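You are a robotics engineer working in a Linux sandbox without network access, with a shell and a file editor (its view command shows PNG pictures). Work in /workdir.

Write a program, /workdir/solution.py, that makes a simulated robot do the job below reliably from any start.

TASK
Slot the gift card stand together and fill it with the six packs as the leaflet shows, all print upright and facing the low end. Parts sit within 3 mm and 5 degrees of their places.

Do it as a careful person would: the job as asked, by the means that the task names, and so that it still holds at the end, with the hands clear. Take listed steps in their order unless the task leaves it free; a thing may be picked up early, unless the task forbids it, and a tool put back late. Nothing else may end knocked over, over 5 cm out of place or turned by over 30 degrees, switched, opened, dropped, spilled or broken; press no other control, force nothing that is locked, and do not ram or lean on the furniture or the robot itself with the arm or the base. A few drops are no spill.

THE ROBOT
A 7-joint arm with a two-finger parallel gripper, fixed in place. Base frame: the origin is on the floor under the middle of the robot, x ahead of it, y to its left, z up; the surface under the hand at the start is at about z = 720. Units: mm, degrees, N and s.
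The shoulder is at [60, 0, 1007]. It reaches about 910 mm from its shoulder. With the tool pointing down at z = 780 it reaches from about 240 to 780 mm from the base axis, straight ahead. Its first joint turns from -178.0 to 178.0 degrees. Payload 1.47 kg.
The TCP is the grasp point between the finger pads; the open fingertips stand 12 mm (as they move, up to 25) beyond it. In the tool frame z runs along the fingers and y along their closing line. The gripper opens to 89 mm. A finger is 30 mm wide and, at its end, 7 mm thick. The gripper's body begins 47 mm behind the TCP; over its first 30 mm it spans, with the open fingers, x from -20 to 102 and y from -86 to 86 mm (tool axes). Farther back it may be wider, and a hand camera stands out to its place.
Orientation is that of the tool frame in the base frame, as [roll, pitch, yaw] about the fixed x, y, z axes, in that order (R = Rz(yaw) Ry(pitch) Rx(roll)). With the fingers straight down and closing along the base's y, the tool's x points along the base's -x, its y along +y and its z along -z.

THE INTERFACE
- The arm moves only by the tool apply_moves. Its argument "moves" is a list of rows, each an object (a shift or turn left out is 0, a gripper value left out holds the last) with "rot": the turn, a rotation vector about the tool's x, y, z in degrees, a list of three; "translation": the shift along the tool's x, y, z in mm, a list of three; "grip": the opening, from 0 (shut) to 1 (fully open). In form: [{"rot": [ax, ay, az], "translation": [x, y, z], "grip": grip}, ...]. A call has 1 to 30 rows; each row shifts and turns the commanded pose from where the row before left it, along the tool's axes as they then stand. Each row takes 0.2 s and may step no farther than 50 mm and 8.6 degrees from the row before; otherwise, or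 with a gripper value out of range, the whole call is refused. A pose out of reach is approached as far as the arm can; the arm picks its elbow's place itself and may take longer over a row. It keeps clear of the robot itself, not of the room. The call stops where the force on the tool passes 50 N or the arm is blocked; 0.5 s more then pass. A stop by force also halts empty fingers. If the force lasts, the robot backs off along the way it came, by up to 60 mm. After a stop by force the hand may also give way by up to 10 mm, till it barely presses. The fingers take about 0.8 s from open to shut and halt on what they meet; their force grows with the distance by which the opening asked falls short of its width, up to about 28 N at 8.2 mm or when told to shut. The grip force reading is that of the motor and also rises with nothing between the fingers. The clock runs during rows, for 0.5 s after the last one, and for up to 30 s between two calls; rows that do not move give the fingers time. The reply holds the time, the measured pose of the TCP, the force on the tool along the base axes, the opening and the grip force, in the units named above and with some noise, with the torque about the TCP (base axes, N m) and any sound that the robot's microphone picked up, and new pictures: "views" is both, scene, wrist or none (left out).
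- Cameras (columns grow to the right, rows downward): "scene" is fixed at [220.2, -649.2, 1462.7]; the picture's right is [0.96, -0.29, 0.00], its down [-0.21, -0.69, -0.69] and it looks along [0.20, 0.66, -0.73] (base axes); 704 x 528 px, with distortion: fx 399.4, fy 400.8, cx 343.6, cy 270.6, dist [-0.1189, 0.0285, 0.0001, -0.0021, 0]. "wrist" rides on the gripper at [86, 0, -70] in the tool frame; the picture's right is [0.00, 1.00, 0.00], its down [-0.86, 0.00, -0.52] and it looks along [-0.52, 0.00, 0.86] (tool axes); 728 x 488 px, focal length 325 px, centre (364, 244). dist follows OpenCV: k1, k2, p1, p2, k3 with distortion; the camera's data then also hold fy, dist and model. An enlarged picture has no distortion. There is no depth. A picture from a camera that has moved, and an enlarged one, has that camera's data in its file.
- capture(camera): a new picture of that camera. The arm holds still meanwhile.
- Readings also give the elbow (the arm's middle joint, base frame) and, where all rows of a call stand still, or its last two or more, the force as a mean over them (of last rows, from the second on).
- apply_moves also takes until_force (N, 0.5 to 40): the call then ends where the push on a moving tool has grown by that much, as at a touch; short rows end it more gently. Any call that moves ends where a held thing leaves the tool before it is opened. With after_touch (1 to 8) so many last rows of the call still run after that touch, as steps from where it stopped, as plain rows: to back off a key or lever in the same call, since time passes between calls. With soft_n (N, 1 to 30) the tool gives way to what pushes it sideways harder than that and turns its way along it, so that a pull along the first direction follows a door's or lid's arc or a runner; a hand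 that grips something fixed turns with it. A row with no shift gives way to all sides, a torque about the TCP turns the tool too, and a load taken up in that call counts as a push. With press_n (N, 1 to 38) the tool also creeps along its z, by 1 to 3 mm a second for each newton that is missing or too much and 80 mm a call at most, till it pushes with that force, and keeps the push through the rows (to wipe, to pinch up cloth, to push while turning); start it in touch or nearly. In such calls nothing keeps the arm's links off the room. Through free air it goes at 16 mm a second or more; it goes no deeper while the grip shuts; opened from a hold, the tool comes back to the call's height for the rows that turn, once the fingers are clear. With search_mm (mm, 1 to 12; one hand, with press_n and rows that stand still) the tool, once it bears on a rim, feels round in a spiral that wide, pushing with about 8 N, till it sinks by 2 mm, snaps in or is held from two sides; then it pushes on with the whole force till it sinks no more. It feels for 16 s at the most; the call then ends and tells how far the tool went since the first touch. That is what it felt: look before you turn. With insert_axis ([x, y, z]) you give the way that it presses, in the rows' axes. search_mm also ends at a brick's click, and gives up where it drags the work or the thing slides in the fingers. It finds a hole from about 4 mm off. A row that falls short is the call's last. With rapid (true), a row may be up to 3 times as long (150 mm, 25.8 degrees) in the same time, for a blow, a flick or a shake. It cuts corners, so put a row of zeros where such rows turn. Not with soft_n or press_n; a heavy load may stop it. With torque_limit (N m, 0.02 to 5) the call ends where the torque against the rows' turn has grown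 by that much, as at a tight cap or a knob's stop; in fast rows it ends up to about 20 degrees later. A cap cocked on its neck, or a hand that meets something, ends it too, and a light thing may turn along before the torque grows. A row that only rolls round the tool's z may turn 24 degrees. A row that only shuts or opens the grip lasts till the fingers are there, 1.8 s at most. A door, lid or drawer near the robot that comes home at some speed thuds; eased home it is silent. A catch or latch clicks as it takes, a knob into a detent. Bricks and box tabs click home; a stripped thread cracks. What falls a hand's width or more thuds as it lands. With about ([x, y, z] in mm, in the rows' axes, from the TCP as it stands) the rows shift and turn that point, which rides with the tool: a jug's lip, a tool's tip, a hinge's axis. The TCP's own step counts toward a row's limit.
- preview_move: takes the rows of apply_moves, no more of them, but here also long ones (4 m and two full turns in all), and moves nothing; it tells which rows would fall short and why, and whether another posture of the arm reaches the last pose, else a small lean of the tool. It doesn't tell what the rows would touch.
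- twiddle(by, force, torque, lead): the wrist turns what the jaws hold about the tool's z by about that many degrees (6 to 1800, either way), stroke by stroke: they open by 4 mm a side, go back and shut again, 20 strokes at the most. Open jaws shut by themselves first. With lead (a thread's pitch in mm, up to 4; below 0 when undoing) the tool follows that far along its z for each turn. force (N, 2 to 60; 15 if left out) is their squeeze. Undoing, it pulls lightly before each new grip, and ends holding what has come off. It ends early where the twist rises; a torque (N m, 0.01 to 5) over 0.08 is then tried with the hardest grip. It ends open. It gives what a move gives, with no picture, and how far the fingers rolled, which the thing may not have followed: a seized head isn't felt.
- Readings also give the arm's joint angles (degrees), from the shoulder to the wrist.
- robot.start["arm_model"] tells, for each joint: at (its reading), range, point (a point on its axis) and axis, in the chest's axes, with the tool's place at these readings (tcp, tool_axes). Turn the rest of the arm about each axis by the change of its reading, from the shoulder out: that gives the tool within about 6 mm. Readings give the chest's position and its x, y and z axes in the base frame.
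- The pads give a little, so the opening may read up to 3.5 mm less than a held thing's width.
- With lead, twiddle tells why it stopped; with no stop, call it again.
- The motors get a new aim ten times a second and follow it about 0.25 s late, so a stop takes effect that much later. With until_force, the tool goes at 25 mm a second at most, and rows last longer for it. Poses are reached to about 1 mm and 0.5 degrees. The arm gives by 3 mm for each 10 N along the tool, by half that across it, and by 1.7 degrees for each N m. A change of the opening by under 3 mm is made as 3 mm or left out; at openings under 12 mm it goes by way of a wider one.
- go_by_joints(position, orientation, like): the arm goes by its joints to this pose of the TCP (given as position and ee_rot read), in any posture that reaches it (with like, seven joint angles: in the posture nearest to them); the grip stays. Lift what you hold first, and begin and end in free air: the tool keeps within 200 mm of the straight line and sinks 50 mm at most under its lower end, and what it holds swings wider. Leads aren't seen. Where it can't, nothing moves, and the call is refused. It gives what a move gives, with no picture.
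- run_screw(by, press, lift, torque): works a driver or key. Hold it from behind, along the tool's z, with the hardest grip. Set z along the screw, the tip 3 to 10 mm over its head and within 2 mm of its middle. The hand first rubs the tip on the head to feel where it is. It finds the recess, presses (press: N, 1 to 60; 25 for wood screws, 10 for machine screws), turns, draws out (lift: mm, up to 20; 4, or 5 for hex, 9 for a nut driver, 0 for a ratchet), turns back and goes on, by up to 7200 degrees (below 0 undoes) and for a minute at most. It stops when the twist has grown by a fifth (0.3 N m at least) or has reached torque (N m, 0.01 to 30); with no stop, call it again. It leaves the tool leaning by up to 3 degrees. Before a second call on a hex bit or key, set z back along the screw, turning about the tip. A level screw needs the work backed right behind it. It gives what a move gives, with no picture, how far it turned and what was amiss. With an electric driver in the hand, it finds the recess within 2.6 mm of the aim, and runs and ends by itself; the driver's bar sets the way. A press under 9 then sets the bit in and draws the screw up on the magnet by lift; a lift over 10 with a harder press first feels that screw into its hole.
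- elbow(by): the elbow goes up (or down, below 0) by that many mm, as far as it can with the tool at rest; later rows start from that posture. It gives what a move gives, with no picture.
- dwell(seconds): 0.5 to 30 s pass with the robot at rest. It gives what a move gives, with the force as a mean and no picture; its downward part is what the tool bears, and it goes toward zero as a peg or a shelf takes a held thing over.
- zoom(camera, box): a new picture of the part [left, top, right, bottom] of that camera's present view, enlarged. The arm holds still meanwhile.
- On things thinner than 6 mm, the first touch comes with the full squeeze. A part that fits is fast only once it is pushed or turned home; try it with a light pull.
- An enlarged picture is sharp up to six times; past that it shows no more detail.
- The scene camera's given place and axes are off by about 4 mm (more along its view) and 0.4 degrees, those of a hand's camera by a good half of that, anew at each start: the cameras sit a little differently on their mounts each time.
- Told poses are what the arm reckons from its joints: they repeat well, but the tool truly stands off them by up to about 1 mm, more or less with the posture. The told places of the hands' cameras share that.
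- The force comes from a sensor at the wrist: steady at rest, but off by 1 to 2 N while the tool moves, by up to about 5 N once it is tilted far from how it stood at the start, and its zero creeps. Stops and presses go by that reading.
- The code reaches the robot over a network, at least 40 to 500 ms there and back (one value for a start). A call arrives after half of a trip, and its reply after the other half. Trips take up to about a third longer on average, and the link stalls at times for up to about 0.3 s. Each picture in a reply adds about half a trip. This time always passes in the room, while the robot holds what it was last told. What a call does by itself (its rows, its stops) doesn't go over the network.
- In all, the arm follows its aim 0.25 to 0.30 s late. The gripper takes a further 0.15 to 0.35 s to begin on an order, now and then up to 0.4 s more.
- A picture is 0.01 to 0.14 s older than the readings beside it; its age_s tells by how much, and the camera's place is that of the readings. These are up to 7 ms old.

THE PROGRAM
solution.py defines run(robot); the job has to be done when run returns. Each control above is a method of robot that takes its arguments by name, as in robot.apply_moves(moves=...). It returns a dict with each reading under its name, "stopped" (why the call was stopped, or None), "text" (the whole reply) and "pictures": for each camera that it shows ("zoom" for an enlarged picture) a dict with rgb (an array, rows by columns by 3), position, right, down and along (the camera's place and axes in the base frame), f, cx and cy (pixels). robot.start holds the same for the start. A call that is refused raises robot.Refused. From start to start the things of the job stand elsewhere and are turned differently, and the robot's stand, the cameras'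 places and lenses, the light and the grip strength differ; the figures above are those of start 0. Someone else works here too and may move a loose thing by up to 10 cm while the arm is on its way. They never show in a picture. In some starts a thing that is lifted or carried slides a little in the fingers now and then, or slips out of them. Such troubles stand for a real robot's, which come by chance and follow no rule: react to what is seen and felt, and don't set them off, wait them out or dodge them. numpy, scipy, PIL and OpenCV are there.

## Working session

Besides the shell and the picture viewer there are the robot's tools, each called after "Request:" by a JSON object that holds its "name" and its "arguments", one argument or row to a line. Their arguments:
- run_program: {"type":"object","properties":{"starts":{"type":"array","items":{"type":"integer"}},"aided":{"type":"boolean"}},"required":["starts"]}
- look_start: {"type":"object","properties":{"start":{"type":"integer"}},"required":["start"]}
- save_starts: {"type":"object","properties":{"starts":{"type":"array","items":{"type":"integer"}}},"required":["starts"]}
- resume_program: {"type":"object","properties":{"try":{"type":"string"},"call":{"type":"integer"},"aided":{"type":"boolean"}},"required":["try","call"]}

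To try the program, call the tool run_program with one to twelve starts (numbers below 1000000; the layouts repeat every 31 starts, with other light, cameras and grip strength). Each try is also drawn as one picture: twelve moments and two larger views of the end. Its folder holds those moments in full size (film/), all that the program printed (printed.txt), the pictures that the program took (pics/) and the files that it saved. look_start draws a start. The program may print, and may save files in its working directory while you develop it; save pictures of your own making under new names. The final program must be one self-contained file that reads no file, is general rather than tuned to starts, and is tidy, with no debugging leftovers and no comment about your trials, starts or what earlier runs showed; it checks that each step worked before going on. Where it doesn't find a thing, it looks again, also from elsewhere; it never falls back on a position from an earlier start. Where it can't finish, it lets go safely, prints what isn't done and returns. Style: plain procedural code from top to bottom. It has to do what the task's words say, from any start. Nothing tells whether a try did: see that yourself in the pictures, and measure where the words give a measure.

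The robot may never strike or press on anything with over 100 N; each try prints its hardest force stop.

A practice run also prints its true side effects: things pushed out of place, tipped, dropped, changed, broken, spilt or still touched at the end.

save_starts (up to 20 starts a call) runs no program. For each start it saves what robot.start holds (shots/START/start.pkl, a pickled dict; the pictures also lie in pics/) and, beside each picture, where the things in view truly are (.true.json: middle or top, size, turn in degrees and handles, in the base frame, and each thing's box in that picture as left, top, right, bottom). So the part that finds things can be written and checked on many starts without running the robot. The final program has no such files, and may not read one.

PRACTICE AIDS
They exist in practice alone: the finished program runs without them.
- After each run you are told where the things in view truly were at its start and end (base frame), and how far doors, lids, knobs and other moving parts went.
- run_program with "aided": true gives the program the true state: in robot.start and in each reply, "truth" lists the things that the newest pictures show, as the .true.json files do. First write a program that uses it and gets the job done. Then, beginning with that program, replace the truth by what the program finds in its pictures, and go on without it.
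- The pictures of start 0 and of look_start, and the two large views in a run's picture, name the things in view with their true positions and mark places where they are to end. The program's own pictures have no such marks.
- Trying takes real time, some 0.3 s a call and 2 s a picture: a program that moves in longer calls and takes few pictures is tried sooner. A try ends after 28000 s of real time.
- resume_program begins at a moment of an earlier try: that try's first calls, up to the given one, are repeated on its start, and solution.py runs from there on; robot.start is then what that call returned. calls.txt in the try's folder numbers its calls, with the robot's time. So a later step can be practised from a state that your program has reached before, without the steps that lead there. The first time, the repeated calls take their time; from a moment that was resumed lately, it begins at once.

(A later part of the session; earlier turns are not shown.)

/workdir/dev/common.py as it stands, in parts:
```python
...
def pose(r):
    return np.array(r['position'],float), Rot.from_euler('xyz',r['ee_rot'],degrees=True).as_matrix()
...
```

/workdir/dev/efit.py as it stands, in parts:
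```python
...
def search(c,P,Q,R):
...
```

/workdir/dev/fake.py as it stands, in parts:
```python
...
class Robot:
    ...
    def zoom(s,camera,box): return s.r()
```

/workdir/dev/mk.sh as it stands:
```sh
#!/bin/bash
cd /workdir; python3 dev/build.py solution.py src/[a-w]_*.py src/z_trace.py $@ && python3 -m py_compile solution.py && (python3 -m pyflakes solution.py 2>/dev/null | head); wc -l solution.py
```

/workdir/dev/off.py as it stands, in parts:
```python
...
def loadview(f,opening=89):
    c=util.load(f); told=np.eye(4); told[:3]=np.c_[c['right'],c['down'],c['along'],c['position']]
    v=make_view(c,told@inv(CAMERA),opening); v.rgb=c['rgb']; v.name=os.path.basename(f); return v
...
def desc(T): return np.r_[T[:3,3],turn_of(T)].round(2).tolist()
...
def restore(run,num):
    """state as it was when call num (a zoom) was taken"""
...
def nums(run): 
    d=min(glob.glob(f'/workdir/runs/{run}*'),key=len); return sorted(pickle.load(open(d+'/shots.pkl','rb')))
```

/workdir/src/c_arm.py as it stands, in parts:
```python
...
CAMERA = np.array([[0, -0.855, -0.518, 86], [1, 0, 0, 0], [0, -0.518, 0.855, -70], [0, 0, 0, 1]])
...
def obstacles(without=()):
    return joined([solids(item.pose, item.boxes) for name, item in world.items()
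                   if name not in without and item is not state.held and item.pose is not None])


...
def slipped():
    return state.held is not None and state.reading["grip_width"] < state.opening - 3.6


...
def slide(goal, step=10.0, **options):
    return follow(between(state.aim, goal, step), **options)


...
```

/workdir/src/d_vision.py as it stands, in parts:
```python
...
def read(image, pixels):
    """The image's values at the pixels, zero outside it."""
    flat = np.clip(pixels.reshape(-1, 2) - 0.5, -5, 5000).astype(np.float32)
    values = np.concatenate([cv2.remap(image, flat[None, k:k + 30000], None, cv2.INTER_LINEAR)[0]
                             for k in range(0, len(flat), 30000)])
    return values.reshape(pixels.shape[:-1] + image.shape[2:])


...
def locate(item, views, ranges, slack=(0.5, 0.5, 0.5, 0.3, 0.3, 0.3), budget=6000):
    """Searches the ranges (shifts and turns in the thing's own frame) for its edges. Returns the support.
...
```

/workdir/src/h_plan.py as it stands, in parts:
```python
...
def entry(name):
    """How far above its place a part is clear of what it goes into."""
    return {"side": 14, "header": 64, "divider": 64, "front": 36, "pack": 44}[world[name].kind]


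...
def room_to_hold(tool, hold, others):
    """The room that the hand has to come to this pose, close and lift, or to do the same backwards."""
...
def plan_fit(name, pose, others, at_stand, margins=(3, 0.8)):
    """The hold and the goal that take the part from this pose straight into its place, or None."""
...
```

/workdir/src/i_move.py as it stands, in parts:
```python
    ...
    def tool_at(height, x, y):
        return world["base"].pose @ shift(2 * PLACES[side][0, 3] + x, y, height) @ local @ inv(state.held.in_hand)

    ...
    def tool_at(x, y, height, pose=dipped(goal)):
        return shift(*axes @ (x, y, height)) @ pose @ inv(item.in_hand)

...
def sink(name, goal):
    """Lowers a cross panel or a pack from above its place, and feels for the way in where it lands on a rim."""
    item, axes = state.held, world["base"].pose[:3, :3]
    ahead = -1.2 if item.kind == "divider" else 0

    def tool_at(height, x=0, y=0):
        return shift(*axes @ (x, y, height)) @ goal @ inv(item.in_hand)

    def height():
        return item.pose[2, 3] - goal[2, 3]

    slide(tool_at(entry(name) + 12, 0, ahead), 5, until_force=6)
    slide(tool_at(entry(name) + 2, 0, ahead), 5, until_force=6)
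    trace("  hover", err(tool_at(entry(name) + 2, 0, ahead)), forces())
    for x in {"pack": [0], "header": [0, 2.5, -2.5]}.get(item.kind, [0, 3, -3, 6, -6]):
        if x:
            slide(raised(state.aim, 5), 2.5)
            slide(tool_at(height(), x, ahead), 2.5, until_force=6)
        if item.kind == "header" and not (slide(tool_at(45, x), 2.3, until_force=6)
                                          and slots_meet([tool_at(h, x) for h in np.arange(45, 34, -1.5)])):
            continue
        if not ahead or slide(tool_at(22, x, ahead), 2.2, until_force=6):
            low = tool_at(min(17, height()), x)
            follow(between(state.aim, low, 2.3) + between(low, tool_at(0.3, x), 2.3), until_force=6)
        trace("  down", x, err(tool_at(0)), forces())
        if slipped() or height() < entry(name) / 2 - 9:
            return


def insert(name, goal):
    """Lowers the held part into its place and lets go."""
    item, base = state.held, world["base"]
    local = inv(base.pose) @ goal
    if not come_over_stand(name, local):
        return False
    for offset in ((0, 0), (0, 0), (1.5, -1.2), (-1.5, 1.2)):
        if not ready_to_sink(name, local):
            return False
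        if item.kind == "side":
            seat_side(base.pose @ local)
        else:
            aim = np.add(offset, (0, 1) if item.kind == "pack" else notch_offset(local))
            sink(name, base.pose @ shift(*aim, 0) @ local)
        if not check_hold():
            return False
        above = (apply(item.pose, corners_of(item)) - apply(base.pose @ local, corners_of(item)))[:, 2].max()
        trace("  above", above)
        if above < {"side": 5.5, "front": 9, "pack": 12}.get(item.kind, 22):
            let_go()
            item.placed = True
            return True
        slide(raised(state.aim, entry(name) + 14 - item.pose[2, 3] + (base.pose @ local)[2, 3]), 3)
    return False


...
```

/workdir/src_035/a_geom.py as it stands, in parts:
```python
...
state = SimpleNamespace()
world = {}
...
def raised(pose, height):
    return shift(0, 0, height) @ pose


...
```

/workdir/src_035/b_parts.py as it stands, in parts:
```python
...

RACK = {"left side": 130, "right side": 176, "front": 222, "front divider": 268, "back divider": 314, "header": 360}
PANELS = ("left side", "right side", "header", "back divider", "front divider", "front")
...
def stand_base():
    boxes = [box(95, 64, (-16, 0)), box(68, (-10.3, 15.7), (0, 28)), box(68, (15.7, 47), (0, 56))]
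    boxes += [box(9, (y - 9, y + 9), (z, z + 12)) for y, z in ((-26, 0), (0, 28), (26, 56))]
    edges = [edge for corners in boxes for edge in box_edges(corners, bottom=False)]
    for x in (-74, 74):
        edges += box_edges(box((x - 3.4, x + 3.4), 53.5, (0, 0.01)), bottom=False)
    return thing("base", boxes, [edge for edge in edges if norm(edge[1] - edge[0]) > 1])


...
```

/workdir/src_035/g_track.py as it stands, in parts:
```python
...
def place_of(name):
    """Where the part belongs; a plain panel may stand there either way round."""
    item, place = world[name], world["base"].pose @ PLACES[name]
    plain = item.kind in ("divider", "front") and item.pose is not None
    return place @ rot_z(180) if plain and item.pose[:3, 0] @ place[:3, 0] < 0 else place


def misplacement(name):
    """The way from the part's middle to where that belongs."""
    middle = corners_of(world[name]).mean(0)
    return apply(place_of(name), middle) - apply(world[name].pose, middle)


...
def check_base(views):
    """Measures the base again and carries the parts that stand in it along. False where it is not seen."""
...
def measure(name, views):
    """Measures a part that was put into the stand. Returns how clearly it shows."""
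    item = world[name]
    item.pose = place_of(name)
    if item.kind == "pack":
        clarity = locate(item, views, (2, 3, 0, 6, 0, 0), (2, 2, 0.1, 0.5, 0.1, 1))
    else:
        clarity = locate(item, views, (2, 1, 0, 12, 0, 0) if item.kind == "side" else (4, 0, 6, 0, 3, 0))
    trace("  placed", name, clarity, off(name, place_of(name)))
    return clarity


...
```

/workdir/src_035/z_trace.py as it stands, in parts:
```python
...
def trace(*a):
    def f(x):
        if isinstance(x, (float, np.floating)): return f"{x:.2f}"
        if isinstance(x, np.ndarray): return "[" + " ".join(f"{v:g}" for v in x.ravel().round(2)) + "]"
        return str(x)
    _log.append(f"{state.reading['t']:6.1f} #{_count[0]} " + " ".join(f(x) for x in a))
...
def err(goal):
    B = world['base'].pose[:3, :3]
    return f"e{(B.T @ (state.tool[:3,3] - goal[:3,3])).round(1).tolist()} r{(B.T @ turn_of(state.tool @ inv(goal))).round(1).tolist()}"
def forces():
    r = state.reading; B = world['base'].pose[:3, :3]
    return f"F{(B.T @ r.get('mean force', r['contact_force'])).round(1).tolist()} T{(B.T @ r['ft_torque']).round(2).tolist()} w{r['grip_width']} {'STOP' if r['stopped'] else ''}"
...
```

View /workdir/runs/036_start122/film.png

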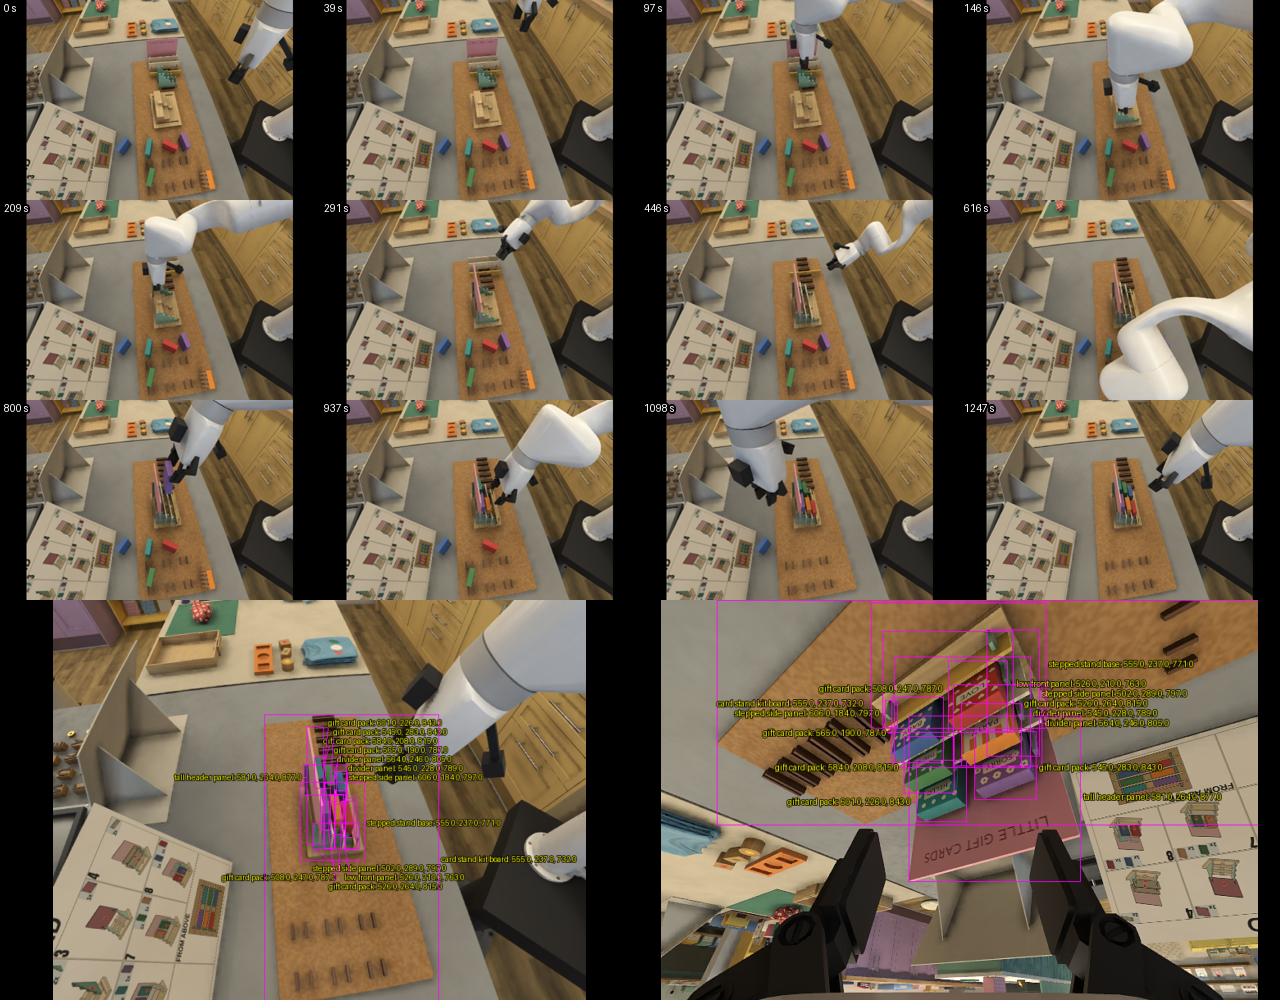

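```bash
cd /workdir; cp solution.py dev/solution_036.py; ls runs/036_start122 | head; ls runs/036_start122/pics | wc -l; head -5 runs/036_start122/calls.txt | cut -c1-300; wc -l runs/036_start122/calls.txt
```

```text
calls.txt
film
film.png
pics
printed.txt
solution.py
302
1 1.5 s apply_moves
2 4.0 s go_by_joints
3 4.5 s zoom
4 7.5 s go_by_joints
5 7.9 s zoom
602 runs/036_start122/calls.txt
```

```bash
cd /workdir; awk '$2>285 && $2<720' runs/036_start122/calls.txt | awk '{printf "%s:%d%s ", $1,$2,($4=="zoom"?"Z":($4=="go_by_joints"?"J":"m"))}'; echo; ls runs/036_start122/pics | grep png | tr '\n' ' ' | cut -c1-600; cat dev/util.py | head -30
```

```text
148:285Z 149:287m 150:291J 151:294J 152:295m 153:296Z 154:298m 155:301m 156:303m 157:306m 158:312m 159:314J 160:316J 161:319J 162:322m 163:323Z 164:323Z 165:324Z 166:326m 167:327Z 168:327Z 169:328Z 170:330m 171:332m 172:336m 173:337m 174:338m 175:342m 176:345m 177:345Z 178:346Z 179:347Z 180:349m 181:352m 182:354m 183:356J 184:358J 185:360m 186:360Z 187:363m 188:366J 189:370J 190:371m 191:372Z 192:373m 193:377m 194:379m 195:382m 196:385m 197:387J 198:389J 199:391m 200:391Z 201:392Z 202:393Z 203:395m 204:395Z 205:396Z 206:397Z 207:399m 208:401m 209:406m 210:409m 211:409Z 212:410Z 213:410Z 214:412m 215:415m 216:418m 217:419J 218:421J 219:423J 220:424m 221:425Z 222:432J 223:433m 224:434Z 225:438m 226:442J 227:445J 228:447m 229:447Z 230:449m 231:453m 232:455m 233:457m 234:461m 235:463J 236:465J 237:466m 238:467Z 239:468Z 240:468Z 241:471m 242:472Z 243:472Z 244:473Z 245:475m 246:477m 247:482m 248:482Z 249:483Z 250:484Z 251:486m 252:489m 253:492m 254:493J 255:495J 256:497J 257:498m 258:499Z 259:502m 260:509J 261:511m 262:511Z 263:513m 264:517m 265:519m 266:522m 267:525m 268:526m 269:530m 270:531m 271:538J 272:539m 273:539Z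 274:541J 275:543m 276:543Z 277:550J 278:551m 279:552Z 280:554J 281:555m 282:555Z 283:558J 284:560m 285:561Z 286:563J 287:565m 288:566Z 289:572J 290:574m 291:574Z 292:577J 293:579m 294:579Z 295:582J 296:584m 297:584Z 298:591m 299:593J 300:595m 301:595Z 302:597m 303:601m 304:604m 305:606m 306:609m 307:611J 308:613J 309:615m 310:616Z 311:618m 312:622m 313:624m 314:626m 315:628m 316:630m 317:632J 318:635J 319:637m 320:637Z 321:643m 322:645m 323:648J 324:651J 325:653m 326:653Z 327:655m 328:659m 329:661m 330:664m 331:666m 332:668J 333:669m 334:673m 335:674m 336:675m 337:677J 338:678m 339:679Z 340:681J 341:682m 342:683Z 343:690J 344:691m 345:691Z 346:694J 347:696m 348:697Z 349:699J 350:700m 351:700Z 352:703J 353:705m 354:705Z 355:712J 356:713m 357:714Z 358:716J 359:718m 360:719Z 
000_scene.png 000_wrist.png 003_zoom.png 006_zoom.png 011_zoom.png 015_zoom.png 019_zoom.png 023_zoom.png 026_zoom.png 030_zoom.png 034_zoom.png 037_zoom.png 041_zoom.png 045_zoom.png 049_zoom.png 055_zoom.png 065_zoom.png 066_zoom.png 067_zoom.png 070_zoom.png 071_zoom.png 072_zoom.png 078_zoom.png 079_zoom.png 080_zoom.png 088_zoom.png 093_zoom.png 102_zoom.png 103_zoom.png 104_zoom.png 107_zoom.png 108_zoom.png 109_zoom.png 122_zoom.png 123_zoom.png 124_zoom.png 131_zoom.png 137_zoom.png 146_zoom.png 147_zoom.png 148_zoom.png 151_zoom.png 152_zoom.png 153_zoom.png 167_zoom.png 168_zoom.png 
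import json,cv2,numpy as np,glob,re
from scipy.spatial.transform import Rotation as Rot
def load(f):
    c={k:(np.array(v,float) if isinstance(v,list) else v) for k,v in json.load(open(f[:-4]+'.json')).items()}
    c['rgb']=cv2.imread(f)[:,:,::-1].copy(); return c
def proj(c,P):
    d=np.atleast_2d(P)-c['position']
    z=d@c['along']; x=(d@c['right'])/z; y=(d@c['down'])/z
    if 'dist' in c:
        k1,k2,p1,p2,k3=c['dist']; r=x*x+y*y; g=1+k1*r+k2*r*r+k3*r**3
        x,y=x*g+2*p1*x*y+p2*(r+2*x*x),y*g+p1*(r+2*y*y)+2*p2*x*y
    return np.c_[c['cx']+c['f']*x,c['cy']+c.get('fy',c['f'])*y]
def ortho(c,o,ex,ey,xr,yr,s,grid=10):
    X,Y=np.meshgrid(np.arange(xr[0],xr[1],1/s),np.arange(yr[1],yr[0],-1/s))
    P=np.array(o)+X.reshape(-1,1)*np.array(ex)+Y.reshape(-1,1)*np.array(ey)
    m=(proj(c,P)-0.5).reshape(*X.shape,2).astype(np.float32)
    im=cv2.remap(np.ascontiguousarray(c['rgb'][:,:,::-1]),m[...,0],m[...,1],cv2.INTER_CUBIC)
    if grid:
        for x in range(int(np.ceil(xr[0]/grid))*grid,int(xr[1]),grid):
            px=int(round((x-xr[0])*s)); im[::4,px]=(0,0,255); cv2.putText(im,str(x),(px+1,10),0,0.35,(255,255,255),1)
        for y in range(int(np.ceil(yr[0]/grid+1e-6))*grid,int(yr[1]),grid):
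            py=int(round((yr[1]-y)*s)); im[py,::4]=(0,0,255); cv2.putText(im,str(y),(0,py-2),0,0.35,(255,255,255),1)
    return im
```

```bash
cd /workdir; ls runs/036_start122/pics | grep png | awk -F_ '$1>=190 && $1<=280' | tr '\n' ' '; cat > dev/mont.py <<'EOF'
import sys,cv2,numpy as np,glob
run=sys.argv[1]; ims=[]
for n in sys.argv[2:]:
    im=cv2.imread(glob.glob(f'/workdir/runs/{run}/pics/{int(n):03d}_*.png')[0])[::-1,::-1].copy()
    im=cv2.resize(im,(728,488)); cv2.putText(im,n,(5,20),0,0.7,(0,255,255),2); ims.append(im)
while len(ims)%2: ims.append(ims[0]*0)
cv2.imwrite('/workdir/dev/a.png',np.vstack([np.hstack(ims[k:k+2]) for k in range(0,len(ims),2)]))
EOF
```

```text
195_zoom.png 196_zoom.png 197_zoom.png 199_zoom.png 200_zoom.png 201_zoom.png 210_zoom.png 211_zoom.png 212_zoom.png 219_zoom.png 225_zoom.png 235_zoom.png 236_zoom.png 237_zoom.png 239_zoom.png 240_zoom.png 241_zoom.png 247_zoom.png 248_zoom.png 249_zoom.png 258_zoom.png 261_zoom.png 267_zoom.png 276_zoom.png 277_zoom.png 278_zoom.png 
```

```bash
cd /workdir; cat > dev/mont.py <<'EOF'
import sys,cv2,numpy as np,glob,os
run=sys.argv[1]; ims=[]
zs=[int(l.split()[0]) for l in open(f'/workdir/runs/{run}/calls.txt') if 'zoom' in l]
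fs=sorted(glob.glob(f'/workdir/runs/{run}/pics/*zoom.png'),key=lambda f:int(os.path.basename(f).split('_')[0]))
for n in sys.argv[2:]:
    im=cv2.imread(fs[zs.index(int(n))])[::-1,::-1].copy()
    im=cv2.resize(im,(728,488)); cv2.putText(im,n,(5,20),0,0.7,(0,255,255),2); ims.append(im)
while len(ims)%2: ims.append(ims[0]*0)
cv2.imwrite('/workdir/dev/a.png',np.vstack([np.hstack(ims[k:k+2]) for k in range(0,len(ims),2)]))
EOF
python3 dev/mont.py 036_start122 204 211 221 224 258 262
```

```text
(no output)
```

View /workdir/dev/a.png

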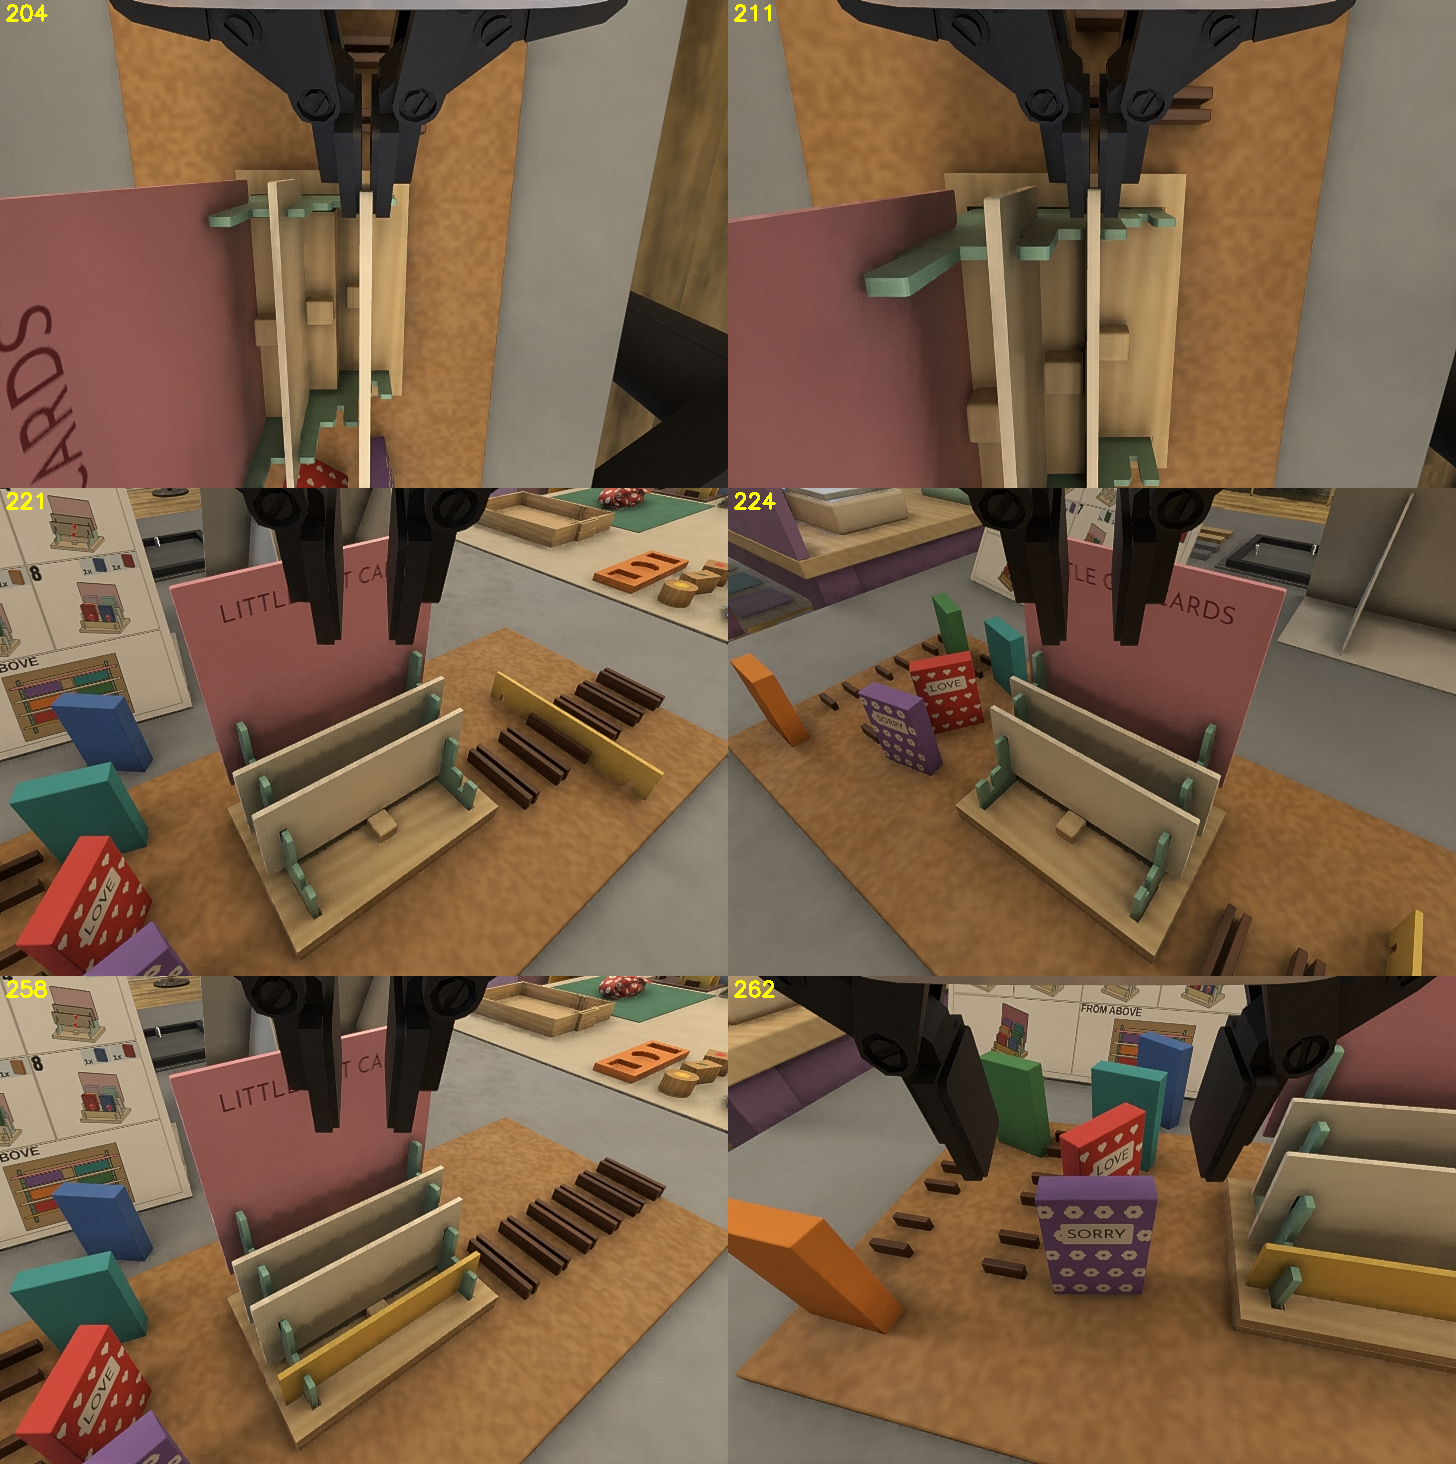

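```bash
cd /workdir; bash dev/mk.sh 2>&1 | tail -1; python3 - <<'EOF'
import glob,re
# how far down the dividers and the front went before release, in earlier logged runs
for f in sorted(glob.glob('runs/029_*/log.txt')+glob.glob('runs/035*/log.txt')):
    out=[];cur=None
    for l in open(f):
        m=re.search(r'PART (.*?) (w\d+|None)',l)
        if m: cur=m[1]
        if cur in('back divider','front divider','front','header'):
            m=re.search(r'above ([-\d.]+)',l)
            if m: out.append(f"{cur[0]+cur.split()[-1][0]}:{float(m[1]):.1f}")
    print(f.split('/')[1],' '.join(out))
EOF
```

```text
1868 solution.py
029_start100 hh:1.0 bd:0.5 fd:0.7 ff:1.2
029_start101 hh:1.6 bd:0.7 fd:0.7 ff:2.2
029_start102 hh:1.2 bd:0.8 fd:1.3 ff:1.6
029_start103 hh:1.0 bd:0.8 fd:0.1 ff:2.7
029_start104 hh:1.1 bd:0.7 fd:0.3 ff:0.6
029_start105 hh:1.5 bd:0.1 fd:0.3 ff:1.0
029_start106 hh:1.5 bd:0.6 fd:0.6 ff:0.5
029_start107 hh:2.2 bd:4.9 fd:1.2 ff:0.1
029_start82 hh:1.3 bd:0.7 fd:0.3 ff:0.8
029_start94 hh:0.8 bd:0.8 fd:-0.1 ff:0.9
029_start95 hh:3.5 bd:11.4 fd:1.6 ff:0.3
029_start97 hh:1.3 bd:0.2 fd:0.5 ff:0.5
035_start108 hh:1.5 bd:0.4 fd:1.4 ff:1.6
035_start109 hh:0.9 bd:0.5 fd:0.9 ff:0.8
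035_start110 hh:2.1 bd:0.4 fd:0.1 ff:2.3
035_start111 hh:1.1 bd:0.2 fd:0.4 ff:0.8
035_start93 hh:1.0 bd:0.9 fd:0.6 ff:0.8
035_start96 hh:0.8 bd:1.2 fd:0.7 ff:1.3
035_start98 hh:0.8 bd:0.9 fd:0.4 ff:0.3
035_start99 hh:1.1 bd:0.9 fd:1.2 ff:1.5
```

Request:
{"name": "run_program", "arguments": {
  "starts": [122],
  "aided": true
}}

```text
start 122: the program ran to its end; ended at 950 s after 471 calls; force stops 0; side effects: none; picture: runs/037_start122/film.png
truly, at the start (base frame, mm): stepped side panel middle [619.0, 117.0, 789.0], turned -45.0 degrees; stepped side panel middle [651.0, 84.0, 789.0], turned -45.0 degrees; low front panel middle [684.0, 51.0, 747.0], turned -135.0 degrees; divider panel middle [716.0, 19.0, 761.0], turned -135.0 degrees; divider panel middle [749.0, -14.0, 761.0], turned -135.0 degrees; tall header panel middle [781.0, -46.0, 805.0], turned -135.0 degrees; gift card pack middle [430.0, 379.0, 771.0], turned 11.0 degrees; gift card pack middle [577.0, 490.0, 762.0], turned 96.0 degrees; gift card pack middle [253.0, 397.0, 771.0], turned 133.0 degrees; gift card pack middle [420.0, 510.0, 771.0], turned 115.0 degrees; gift card pack middle [393.0, 331.0, 771.0], turned -33.0 degrees; gift card pack middle [490.0, 435.0, 771.0], turned 120.0 degrees; stepped stand base middle [555.0, 237.0, 771.0], turned -45.0 degrees; card stand kit board middle [555.0, 237.0, 732.0], turned -45.0 degrees
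truly, at the end (base frame, mm): stepped side panel middle [503.0, 289.0, 797.0], turned -45.0 degrees; stepped side panel middle [607.0, 184.0, 797.0], turned -45.0 degrees; low front panel middle [527.0, 209.0, 763.0], turned -45.0 degrees; divider panel middle [546.0, 227.0, 777.0], turned -45.0 degrees; divider panel middle [565.0, 245.0, 805.0], turned 135.0 degrees; tall header panel middle [583.0, 263.0, 877.0], turned -45.0 degrees; gift card pack middle [508.0, 246.0, 787.0], turned -45.0 degrees; gift card pack middle [565.0, 189.0, 787.0], turned -45.0 degrees; gift card pack middle [527.0, 263.0, 815.0], turned -45.0 degrees; gift card pack middle [584.0, 208.0, 815.0], turned -45.0 degrees; gift card pack middle [546.0, 283.0, 843.0], turned -45.0 degrees; gift card pack middle [602.0, 227.0, 843.0], turned -44.0 degrees; stepped stand base middle [555.0, 237.0, 771.0], turned -45.0 degrees; card stand kit board middle [555.0, 237.0, 732.0], turned -45.0 degrees
The stand is built and filled.
real 828 {'apply_moves': 521, 'go_by_joints': 132, 'zoom': 99}
```

```bash
cd /workdir; cp dev/solution_036.py solution.py; grep -n -A22 "PART front divider" runs/037_start122/log.txt | cut -c1-170; grep -B6 -A8 "above 11" runs/029_start95/log.txt | cut -c1-170; cat > dev/q1.py <<'EOF'
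from off import *
def pic(run,n,opening):
    zs=[int(l.split()[0]) for l in open(f'/workdir/runs/{run}/calls.txt') if 'zoom' in l]
    fs=sorted(glob.glob(f'/workdir/runs/{run}/pics/*zoom.png'),key=lambda f:int(os.path.basename(f).split('_')[0]))
    return loadview(fs[zs.index(n)],opening)
EOF
```

```text
97: 353.4 #184 PART front divider w4 z[-0.69, 0.0, -0.72] cam[-0.7, 0.0, 0.7] plumb44
98- 364.6 #189   standoff 0.84 [0.2, 0.3, 0.0] [-0.2, 0.0, -0.0]
99- 372.6 #192   gripped 4.10 25.90
100- 383.6 #200   droop [60, 60] [0 0.51 0.5] [0.43 0.05] 0.00
101- 383.6 #200   drooped [0.43 0.05]
102- 383.6 #200   base 0.73 [-1.1, 1.0, 0.1] [-0.0, 0.0, -0.2]
103- 388.6 #204   droop [60, 60] [0 0.47 0.42] [0.47 -0.01] 0.00
104- 388.6 #204   drooped [0.47 -0.01]
105- 388.6 #204   base 0.80 [0.4, -0.5, 0.2] [0.0, 0.0, 0.1]
106- 393.9 #206   hover e[0.4, -0.1, 0.2] r[-0.2, -0.1, 0.2] F[-0.4, -0.3, -0.1] T[0.02, -0.09, -0.05] w4.1 
107- 402.6 #208   down 0 e[0.7, -0.2, 0.1] r[0.2, -0.0, -0.3] F[-0.1, -0.4, 0.5] T[0.03, -0.01, -0.06] w4.1 
108- 402.6 #211   droop [60, 60] [0 0.73 0.67] [0.67 0.03] 0.00
109- 402.6 #211   drooped [0.67 0.03]
110- 402.6 #211   above 0.13
111- 406.4 #212   released F[-0.3, -0.5, 0.1] T[0.06, -0.04, -0.09] w13.9 
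112- 419.3 #219   base 0.82 [0.3, -0.9, 0.0] [-0.0, -0.0, 0.0]
113- 419.3 #219   placed right side 0.60 [-0.2, -0.3, 0.0] [0.0, -0.0, 0.1]
114- 419.3 #219   placed header 0.86 [1.4, 0.2, -0.1] [-0.1, -0.2, 0.0]
115- 419.3 #219   placed front divider 0.81 [0.2, 0.2, 0.4] [-0.1, 0.0, -0.1]
116- 419.3 #219   placed left side 0.64 [-0.0, -0.2, -0.1] [0.1, -0.0, -0.0]
117- 419.3 #219 PART front w4 z[-0.74, 0.0, -0.67] cam[-0.7, 0.0, 0.7] plumb48
118- 429.4 #225   standoff 0.85 [-0.1, 0.5, 0.0] [-0.0, 0.0, -0.0]
119- 437.5 #228   gripped 4.10 24.90
       #179 apply_moves: stopped in row 6: the force on the tool changed by as much as was asked; the commanded pose now lies on the row's line, as far along as the tool 
 317.3 #179   down 3 e[2.6, -1.3, 28.6] r[0.2, -0.1, -0.0] F[-1.1, 0.5, 1.1] T[-0.04, -0.02, 0.1] w3.9 STOP
       #183 apply_moves: stopped in row 9: the force on the tool changed by as much as was asked; the commanded pose now lies on the row's line, as far along as the tool 
 325.2 #183   down -3 e[-1.8, -0.3, 11.3] r[-0.0, 0.0, -0.0] F[0.8, 0.1, -0.1] T[-0.09, -0.17, 0.12] w3.9 STOP
 325.2 #186   droop [60, 60] [-2.25 0.61 2.14] [-0.99 1.34] 2.25
 325.2 #186   drooped [0.23 0.39]
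 325.2 #186   above 11.45
 328.3 #187   released F[0.2, 0.3, 0.2] T[-0.03, -0.03, 0.08] w14.0 
 339.2 #193   base 0.80 [-0.5, 2.0, 0.4] [-0.0, -0.0, 0.5]
 339.2 #193   placed left side 0.63 [-0.3, 0.2, 0.1] [-0.8, -0.1, -0.0]
 339.2 #193   placed right side 0.58 [0.5, -0.0, 0.4] [-1.1, 0.2, 0.1]
 339.2 #193   placed header 0.86 [-1.2, 0.8, -0.0] [-0.1, -0.1, 0.4]
 339.2 #193   placed back divider 0.82 [-0.3, 0.5, 0.4] [-0.3, -0.5, 0.2]
 339.2 #193 PART front divider w4 z[-0.9, 0.0, -0.44] cam[-0.4, 0.0, 0.9] plumb64
 349.7 #199   standoff 0.82 [0.1, -2.0, 0.0] [0.1, 0.0, 0.1]
```

```bash
cd /workdir/dev; cat > q2.py <<'EOF'
from q1 import *
v=restore('037_start122',219); state.held=None
B=world['base'].pose.copy()
for run,ns,op in (('036_start122',(200,204,211),4),('037_start122',(198,202,209),4)):
    for n in ns:
        try: v=pic(run,n,op)
        except ValueError: print('no',n); continue
        print(run,n,desc(inv(B)@v.told@inv(CAMERA)))
vs=[pic('036_start122',221,14),pic('036_start122',224,14)]
for k in (1,2):
    views=vs[:k]; check_base(views)
    for name in PANELS[:5]: measure(name,views)
    it=world['front divider']
    for lift,r in ((0,14),(5,9),(12,3)):
        it.pose=raised(place_of('front divider'),lift); c=locate(it,views,(4,0,r,0,3,0)); print('  wide',lift,r,round(c,2),off('front divider',place_of('front divider')))
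EOF
python3 q2.py
```

```text
036_start122 200 [106.44, -28.85, 206.54, -0.12, -135.49, -0.24]
036_start122 204 [106.32, -30.06, 135.18, -0.72, -135.65, 1.03]
036_start122 211 [108.09, -14.49, 65.97, -0.79, -135.61, 0.98]
037_start122 198 [105.99, -28.73, 274.82, 0.12, -135.44, 0.33]
037_start122 202 [104.89, -29.7, 132.99, -0.75, -135.75, -0.26]
037_start122 209 [106.17, -14.22, 55.77, -0.53, -135.68, -0.62]
  base 0.8110727121303228 [0.3, -1.0, -0.0] [-0.0, -0.0, 0.1]
  placed left side 0.5807381057708371 [-0.2, 0.4, -0.3] [-0.3, -0.1, -0.1]
  placed right side 0.5871617139119143 [-0.2, 0.1, -0.2] [-0.5, -0.1, -0.1]
  placed header 0.8687839285068883 [-0.2, 0.1, -0.4] [0.0, -0.2, -0.0]
  placed back divider 0.869027935757091 [0.1, -0.2, -0.3] [0.1, 0.2, -0.1]
  placed front divider 0.5590112269917317 [-1.0, 0.6, 7.6] [0.2, 0.2, -0.3]
  wide 0 14 0.72 [-1.4, -0.2, 13.6] [-0.2, 0.5, -0.1]
  wide 5 9 0.72 [-1.4, -0.3, 13.5] [-0.4, 0.5, -0.1]
  wide 12 3 0.73 [-0.8, 0.4, 12.4] [-0.5, 0.1, -0.4]
  base 0.8191781757988987 [-0.0, 0.2, 0.1] [-0.0, -0.0, -0.0]
  placed left side 0.5882747933766025 [-0.3, 0.3, -0.1] [-0.3, -0.2, -0.2]
  placed right side 0.613521391124294 [-0.5, 0.4, 0.1] [-0.5, -0.1, -0.2]
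  placed header 0.852442191572578 [-0.6, -0.7, 0.2] [0.2, -0.2, 0.2]
  placed back divider 0.85916347330662 [0.4, 0.2, 0.2] [0.0, 0.1, 0.0]
  placed front divider 0.553832488186235 [-1.2, 0.3, 8.0] [0.3, 0.5, -0.1]
  wide 0 14 0.81 [-1.2, -1.2, 12.5] [-1.8, 0.5, -0.0]
  wide 5 9 0.81 [-1.2, -1.2, 12.5] [-1.8, 0.6, -0.0]
  wide 12 3 0.81 [-1.1, -1.2, 12.3] [-1.9, 0.4, -0.1]
```

```bash
cd /workdir; python3 - <<'EOF'
import glob,re,collections,numpy as np
vals=collections.defaultdict(list)
for f in sorted(glob.glob('runs/02[5-9]_*/log.txt')+glob.glob('runs/035*/log.txt')):
    cur=None; L=open(f).read().split('\n')
    for k,l in enumerate(L):
        m=re.search(r'PART (.*?) (w\d+|None)',l)
        if m: cur=m[1]
        m=re.search(r'above ([-\d.]+)',l)
        if m:
            kind='pack' if cur in('red','blue','green','teal','orange','purple') else cur.split()[-1]
            vals[kind].append(float(m[1]))
            if kind!='side' and 4<float(m[1])<25:
                down=[x for x in L[k-12:k] if ' down ' in x][-1:]
                after=[x for x in L[k:k+12] if 'placed '+cur in x][:1]
                print(f.split('/')[1],cur,m[1],'|',(down or [''])[0][13:90],'|',(after or [''])[0][13:])
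for k,v in vals.items(): print(k,len(v),np.percentile(v,[50,90,97]).round(1))
EOF
```

```text
025_start26 back divider 7.36 |  down 0 e[-0.6, -0.4, 1.0] r[-0.2, 0.1, 0.0] F[0.0, 2.7, -0.8] T[-0.19, 0.08, |  placed back divider 0.81 [-0.1, 0.0, -0.3] [0.0, -0.3, -0.2]
025_start27 header 4.01 |  down 0 e[-0.3, 0.5, 0.4] r[-0.3, -0.1, -0.1] F[-0.1, -0.5, -0.2] T[0.04, -0. |  placed header 0.85 [-0.3, 1.0, 0.5] [-0.0, -0.1, -0.2]
027_start69 front 22.12 |  down 9 e[9.8, -0.0, 8.4] r[0.1, 0.2, -0.2] F[-0.3, 0.3, 0.9] T[-0.02, -0.03, | 
027_start69 front 24.96 |  down 9 e[9.4, -0.4, 11.4] r[0.1, 0.2, -0.0] F[0.3, -0.0, 0.5] T[-0.0, -0.06, | 
027_start69 front 18.40 |  down 9 e[8.5, 0.0, 10.7] r[-0.0, -0.0, 0.0] F[-0.0, -0.2, 1.2] T[-0.0, -0.07 | 
027_start69 front 9.60 |  down 9 e[8.0, 0.1, 11.0] r[0.1, 0.5, -0.1] F[-2.4, 0.8, 1.0] T[0.02, 0.07, 0 | 
027_start69 front 5.22 |  down -6 e[-6.1, 0.3, 9.1] r[0.2, -0.1, -0.1] F[0.3, -0.5, 0.5] T[0.06, -0.07 |  placed front 0.63 [-0.8, 0.5, 0.5] [-0.0, -0.4, 0.2]
029_start107 back divider 4.94 |  down -3 e[-3.0, -0.3, 1.6] r[0.4, 0.0, 0.1] F[-0.7, -0.9, 3.2] T[-0.01, -0.0 |  placed back divider 0.84 [0.1, -0.5, 0.1] [0.1, -0.2, -0.1]
029_start95 back divider 11.45 |  down -3 e[-1.8, -0.3, 11.3] r[-0.0, 0.0, -0.0] F[0.8, 0.1, -0.1] T[-0.09, -0 |  placed back divider 0.82 [-0.3, 0.5, 0.4] [-0.3, -0.5, 0.2]
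side 149 [0.8 7.4 9.3]
header 57 [ 1.1  2.5 15.4]
divider 110 [1.2 2.2 3.5]
front 60 [ 1.   5.7 26.8]
pack 266 [0.4 1.  1.3]
```

```bash
cd /workdir; python3 - <<'EOF'
def sub(f,a,b,n=1):
    s=open(f).read(); assert s.count(a)==n,(f,a,s.count(a)); open(f,'w').write(s.replace(a,b))
sub('src/i_move.py','''        trace("  down", x, err(tool_at(0)), forces())
        if slipped() or height() < entry(name) / 2 - 9:
            return
''','''        trace("  down", x, err(tool_at(0)), forces())
        for y in {"pack": [], "front": [-1.3, -2.6]}.get(item.kind, [1.3, 2.6]):
            if abs(height() - SPACER) < 3.5 and not slipped():
                slide(tool_at(SPACER + 4, x, y), 2, until_force=6)
                slide(tool_at(0.3, x, y), 1.5, until_force=6)
                trace("  past block", y, err(tool_at(0)), forces())
        if slipped() or height() < entry(name) / 2 - 9:
            return
''')
sub('src/i_move.py','''feels for the way in where it lands on a rim."""''','''feels its way past rims and spacer blocks."""''')
sub('src/i_move.py','''        if above < {"side": 5.5, "front": 9, "pack": 12}.get(item.kind, 22):''','''        if above < (5.5 if item.kind == "side" else 8.5):''')
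sub('src/b_parts.py','''(z, z + 12))''','''(z, z + SPACER))''')
sub('src/b_parts.py','''RACK = {''','''SPACER = 12
RACK = {''')
sub('src/g_track.py','''(4, 0, 6, 0, 3, 0))''','''(4, 0, 14, 0, 3, 0))''')
EOF
cd dev; cat > q3.py <<'EOF'
"""narrow against wide height search for cross panels on logged checks"""
from off import *
import re
ns['trace']=lambda *a:None
worst=[]
for d in sorted(glob.glob('../runs/029_*')+glob.glob('../runs/035_*')):
    run=os.path.basename(d); ks=nums(run); seen=set()
    for l in open(d+'/log.txt'):
        m=re.search(r'#(\d+)   placed (header|back divider|front divider|front) ([\d.]+) \[(.*?)\]',l)
        if m and int(m[1]) in ks:
            v=restore(run,int(m[1])); name=m[2]
            if state.held or (name=='header' and (name,len(seen)//3) in seen): continue
            seen.add((name,len(seen)//3))
            check_base([v]); it=world[name]; res=[]
            for r in (6,14):
                it.pose=place_of(name); c=locate(it,[v],(4,0,r,0,3,0)); res.append((c,misplacement(name)))
            worst.append(norm(res[0][1]-res[1][1]))
            if worst[-1]>0.7: print(run,m[1],name,[(round(c,2),w.round(1).tolist()) for c,w in res],flush=True)
print(len(worst))
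EOF
time timeout 560 python3 q3.py
```

```text
035_start93 245 front [(np.float64(0.85), [-0.6, 1.2, -1.4]), (np.float64(0.84), [-0.2, 1.1, -2.1])]
035_start96 259 header [(np.float64(0.79), [-0.2, 1.6, -0.9]), (np.float64(0.73), [0.1, 1.0, -1.1])]
200
real	2m2.874s
user	2m1.654s
sys	0m0.786s
```

```bash
cd /workdir/dev; cat > q4.py <<'EOF'
"""is there a plan to take a cross panel that stands 12 mm high in the stand"""
from off import *
import re
ns['trace']=lambda *a:None
for run in ['037_start122','029_start100','029_start103','029_start105','035_start108']:
    ks=nums(run); done=set()
    for l in open(f'../runs/{run}/log.txt'):
        m=re.search(r'#(\d+)   placed (header|back divider|front divider|front) ',l)
        if m and int(m[1]) in ks and m[2] not in done:
            name=m[2]; done.add(name); restore(run,int(m[1])); state.held=None
            world[name].pose=raised(place_of(name),12); world[name].tried=[]
            others=obstacles([name]); p=plan_fit(name,world[name].pose,others,others)
            print(run,name,p and (ns['held_as'](world[name].pose,p[0]),round(room_to_hold(world[name].pose@p[0].taking,p[0],others),1)))
EOF
python3 q4.py; cat z_force.py z_drop.py | head -60
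```

```text
037_start122 header ('w4 z[-0.26, 0.0, -0.97] cam[1.0, 0.0, -0.3] plumb15', 40.0)
037_start122 back divider None
037_start122 front divider None
037_start122 front None
029_start100 header ('w4 z[-0.26, 0.0, -0.97] cam[1.0, 0.0, -0.3] plumb15', 40.0)
029_start100 back divider None
029_start100 front divider None
029_start100 front None
029_start103 header ('w4 z[0.26, -0.0, -0.97] cam[-1.0, -0.0, -0.3] plumb15', 40.0)
029_start103 back divider None
029_start103 front divider None
029_start103 front None
029_start105 header ('w4 z[-0.26, 0.0, -0.97] cam[1.0, 0.0, -0.3] plumb15', 40.0)
029_start105 back divider None
029_start105 front divider None
029_start105 front None
035_start108 header ('w4 z[-0.26, 0.0, -0.97] cam[1.0, 0.0, -0.3] plumb15', 40.0)
035_start108 back divider None
035_start108 front divider None
035_start108 front None
_insert = insert; _done = set(); _next = next_part
def insert(name, goal):
    if name in PANELS and name not in _done:
        _done.add(name)
        local = inv(world['base'].pose) @ goal
        come_over_stand(name, local)
        if name == 'header' and ready_to_sink(name, local):
            rng = np.random.default_rng(int(abs(world['base'].pose[1, 3]) * 10))
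            for side in rng.permutation(PANELS[:2])[:rng.integers(1, 3)]:
                d = rng.choice([-14, -7, 7, 14])
                def at(h, x): return world["base"].pose @ shift(2 * PLACES[side][0, 3] + x, 0, h) @ local @ inv(state.held.in_hand)
                trace('TEST LEAN', side, d)
                if travel(at(72, 0)):
                    slide(at(45, 0), 2.3, until_force=6); slots_meet([at(h, 0) for h in np.arange(45, 33, -1.5)])
                    slide(at(34, d), 0.7, until_force=2); slide(raised(state.aim, 40), 3)
        return False
    return _insert(name, goal)
def next_part(hopeless):
    name = _next(hopeless)
    return None if name in PACKS else name
_ABORT = 1900
_follow, _swing, _take = follow, swing, take
_drop = dict(at=None, n=0, rng=None)
def take(name, hold):
    ok = _take(name, hold)
    if _drop['rng'] is None: _drop['rng'] = np.random.default_rng(int(abs(state.mount[0, 3]) * 1e4))
    r = _drop['rng']
    _drop['at'] = r.integers(1, 6) if ok and name in PACKS and _drop['n'] < 5 and r.random() < 0.6 else None
    return ok
def _due():
    if _drop['at'] is None or not state.held or slipped(): return False
    _drop['at'] -= 1
    return _drop['at'] < 0
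def _release():
    _drop['at'] = None; _drop['n'] += 1; w = state.opening
    trace('TEST DROP', (inv(world['board'].pose) @ state.held.pose)[:3, 3].round())
    state.robot.apply_moves(moves=[{'grip': min(1, (w + 6) / 89)}, {}, {}])
    r = state.robot.apply_moves(moves=[{'grip': max(0, w - 7) / 89}, {}]); r['stopped'] = 'test'; note(r)
    return False
def follow(poses, **o):
    if _due():
        poses = list(poses); _follow(poses[:_drop['rng'].integers(1, len(poses) + 1)], **o); return _release()
    return _follow(poses, **o)
def swing(joints):
    if _due():
        _swing(posture() + _drop['rng'].random() * (joints - posture())); return _release()
    return _swing(joints)
```

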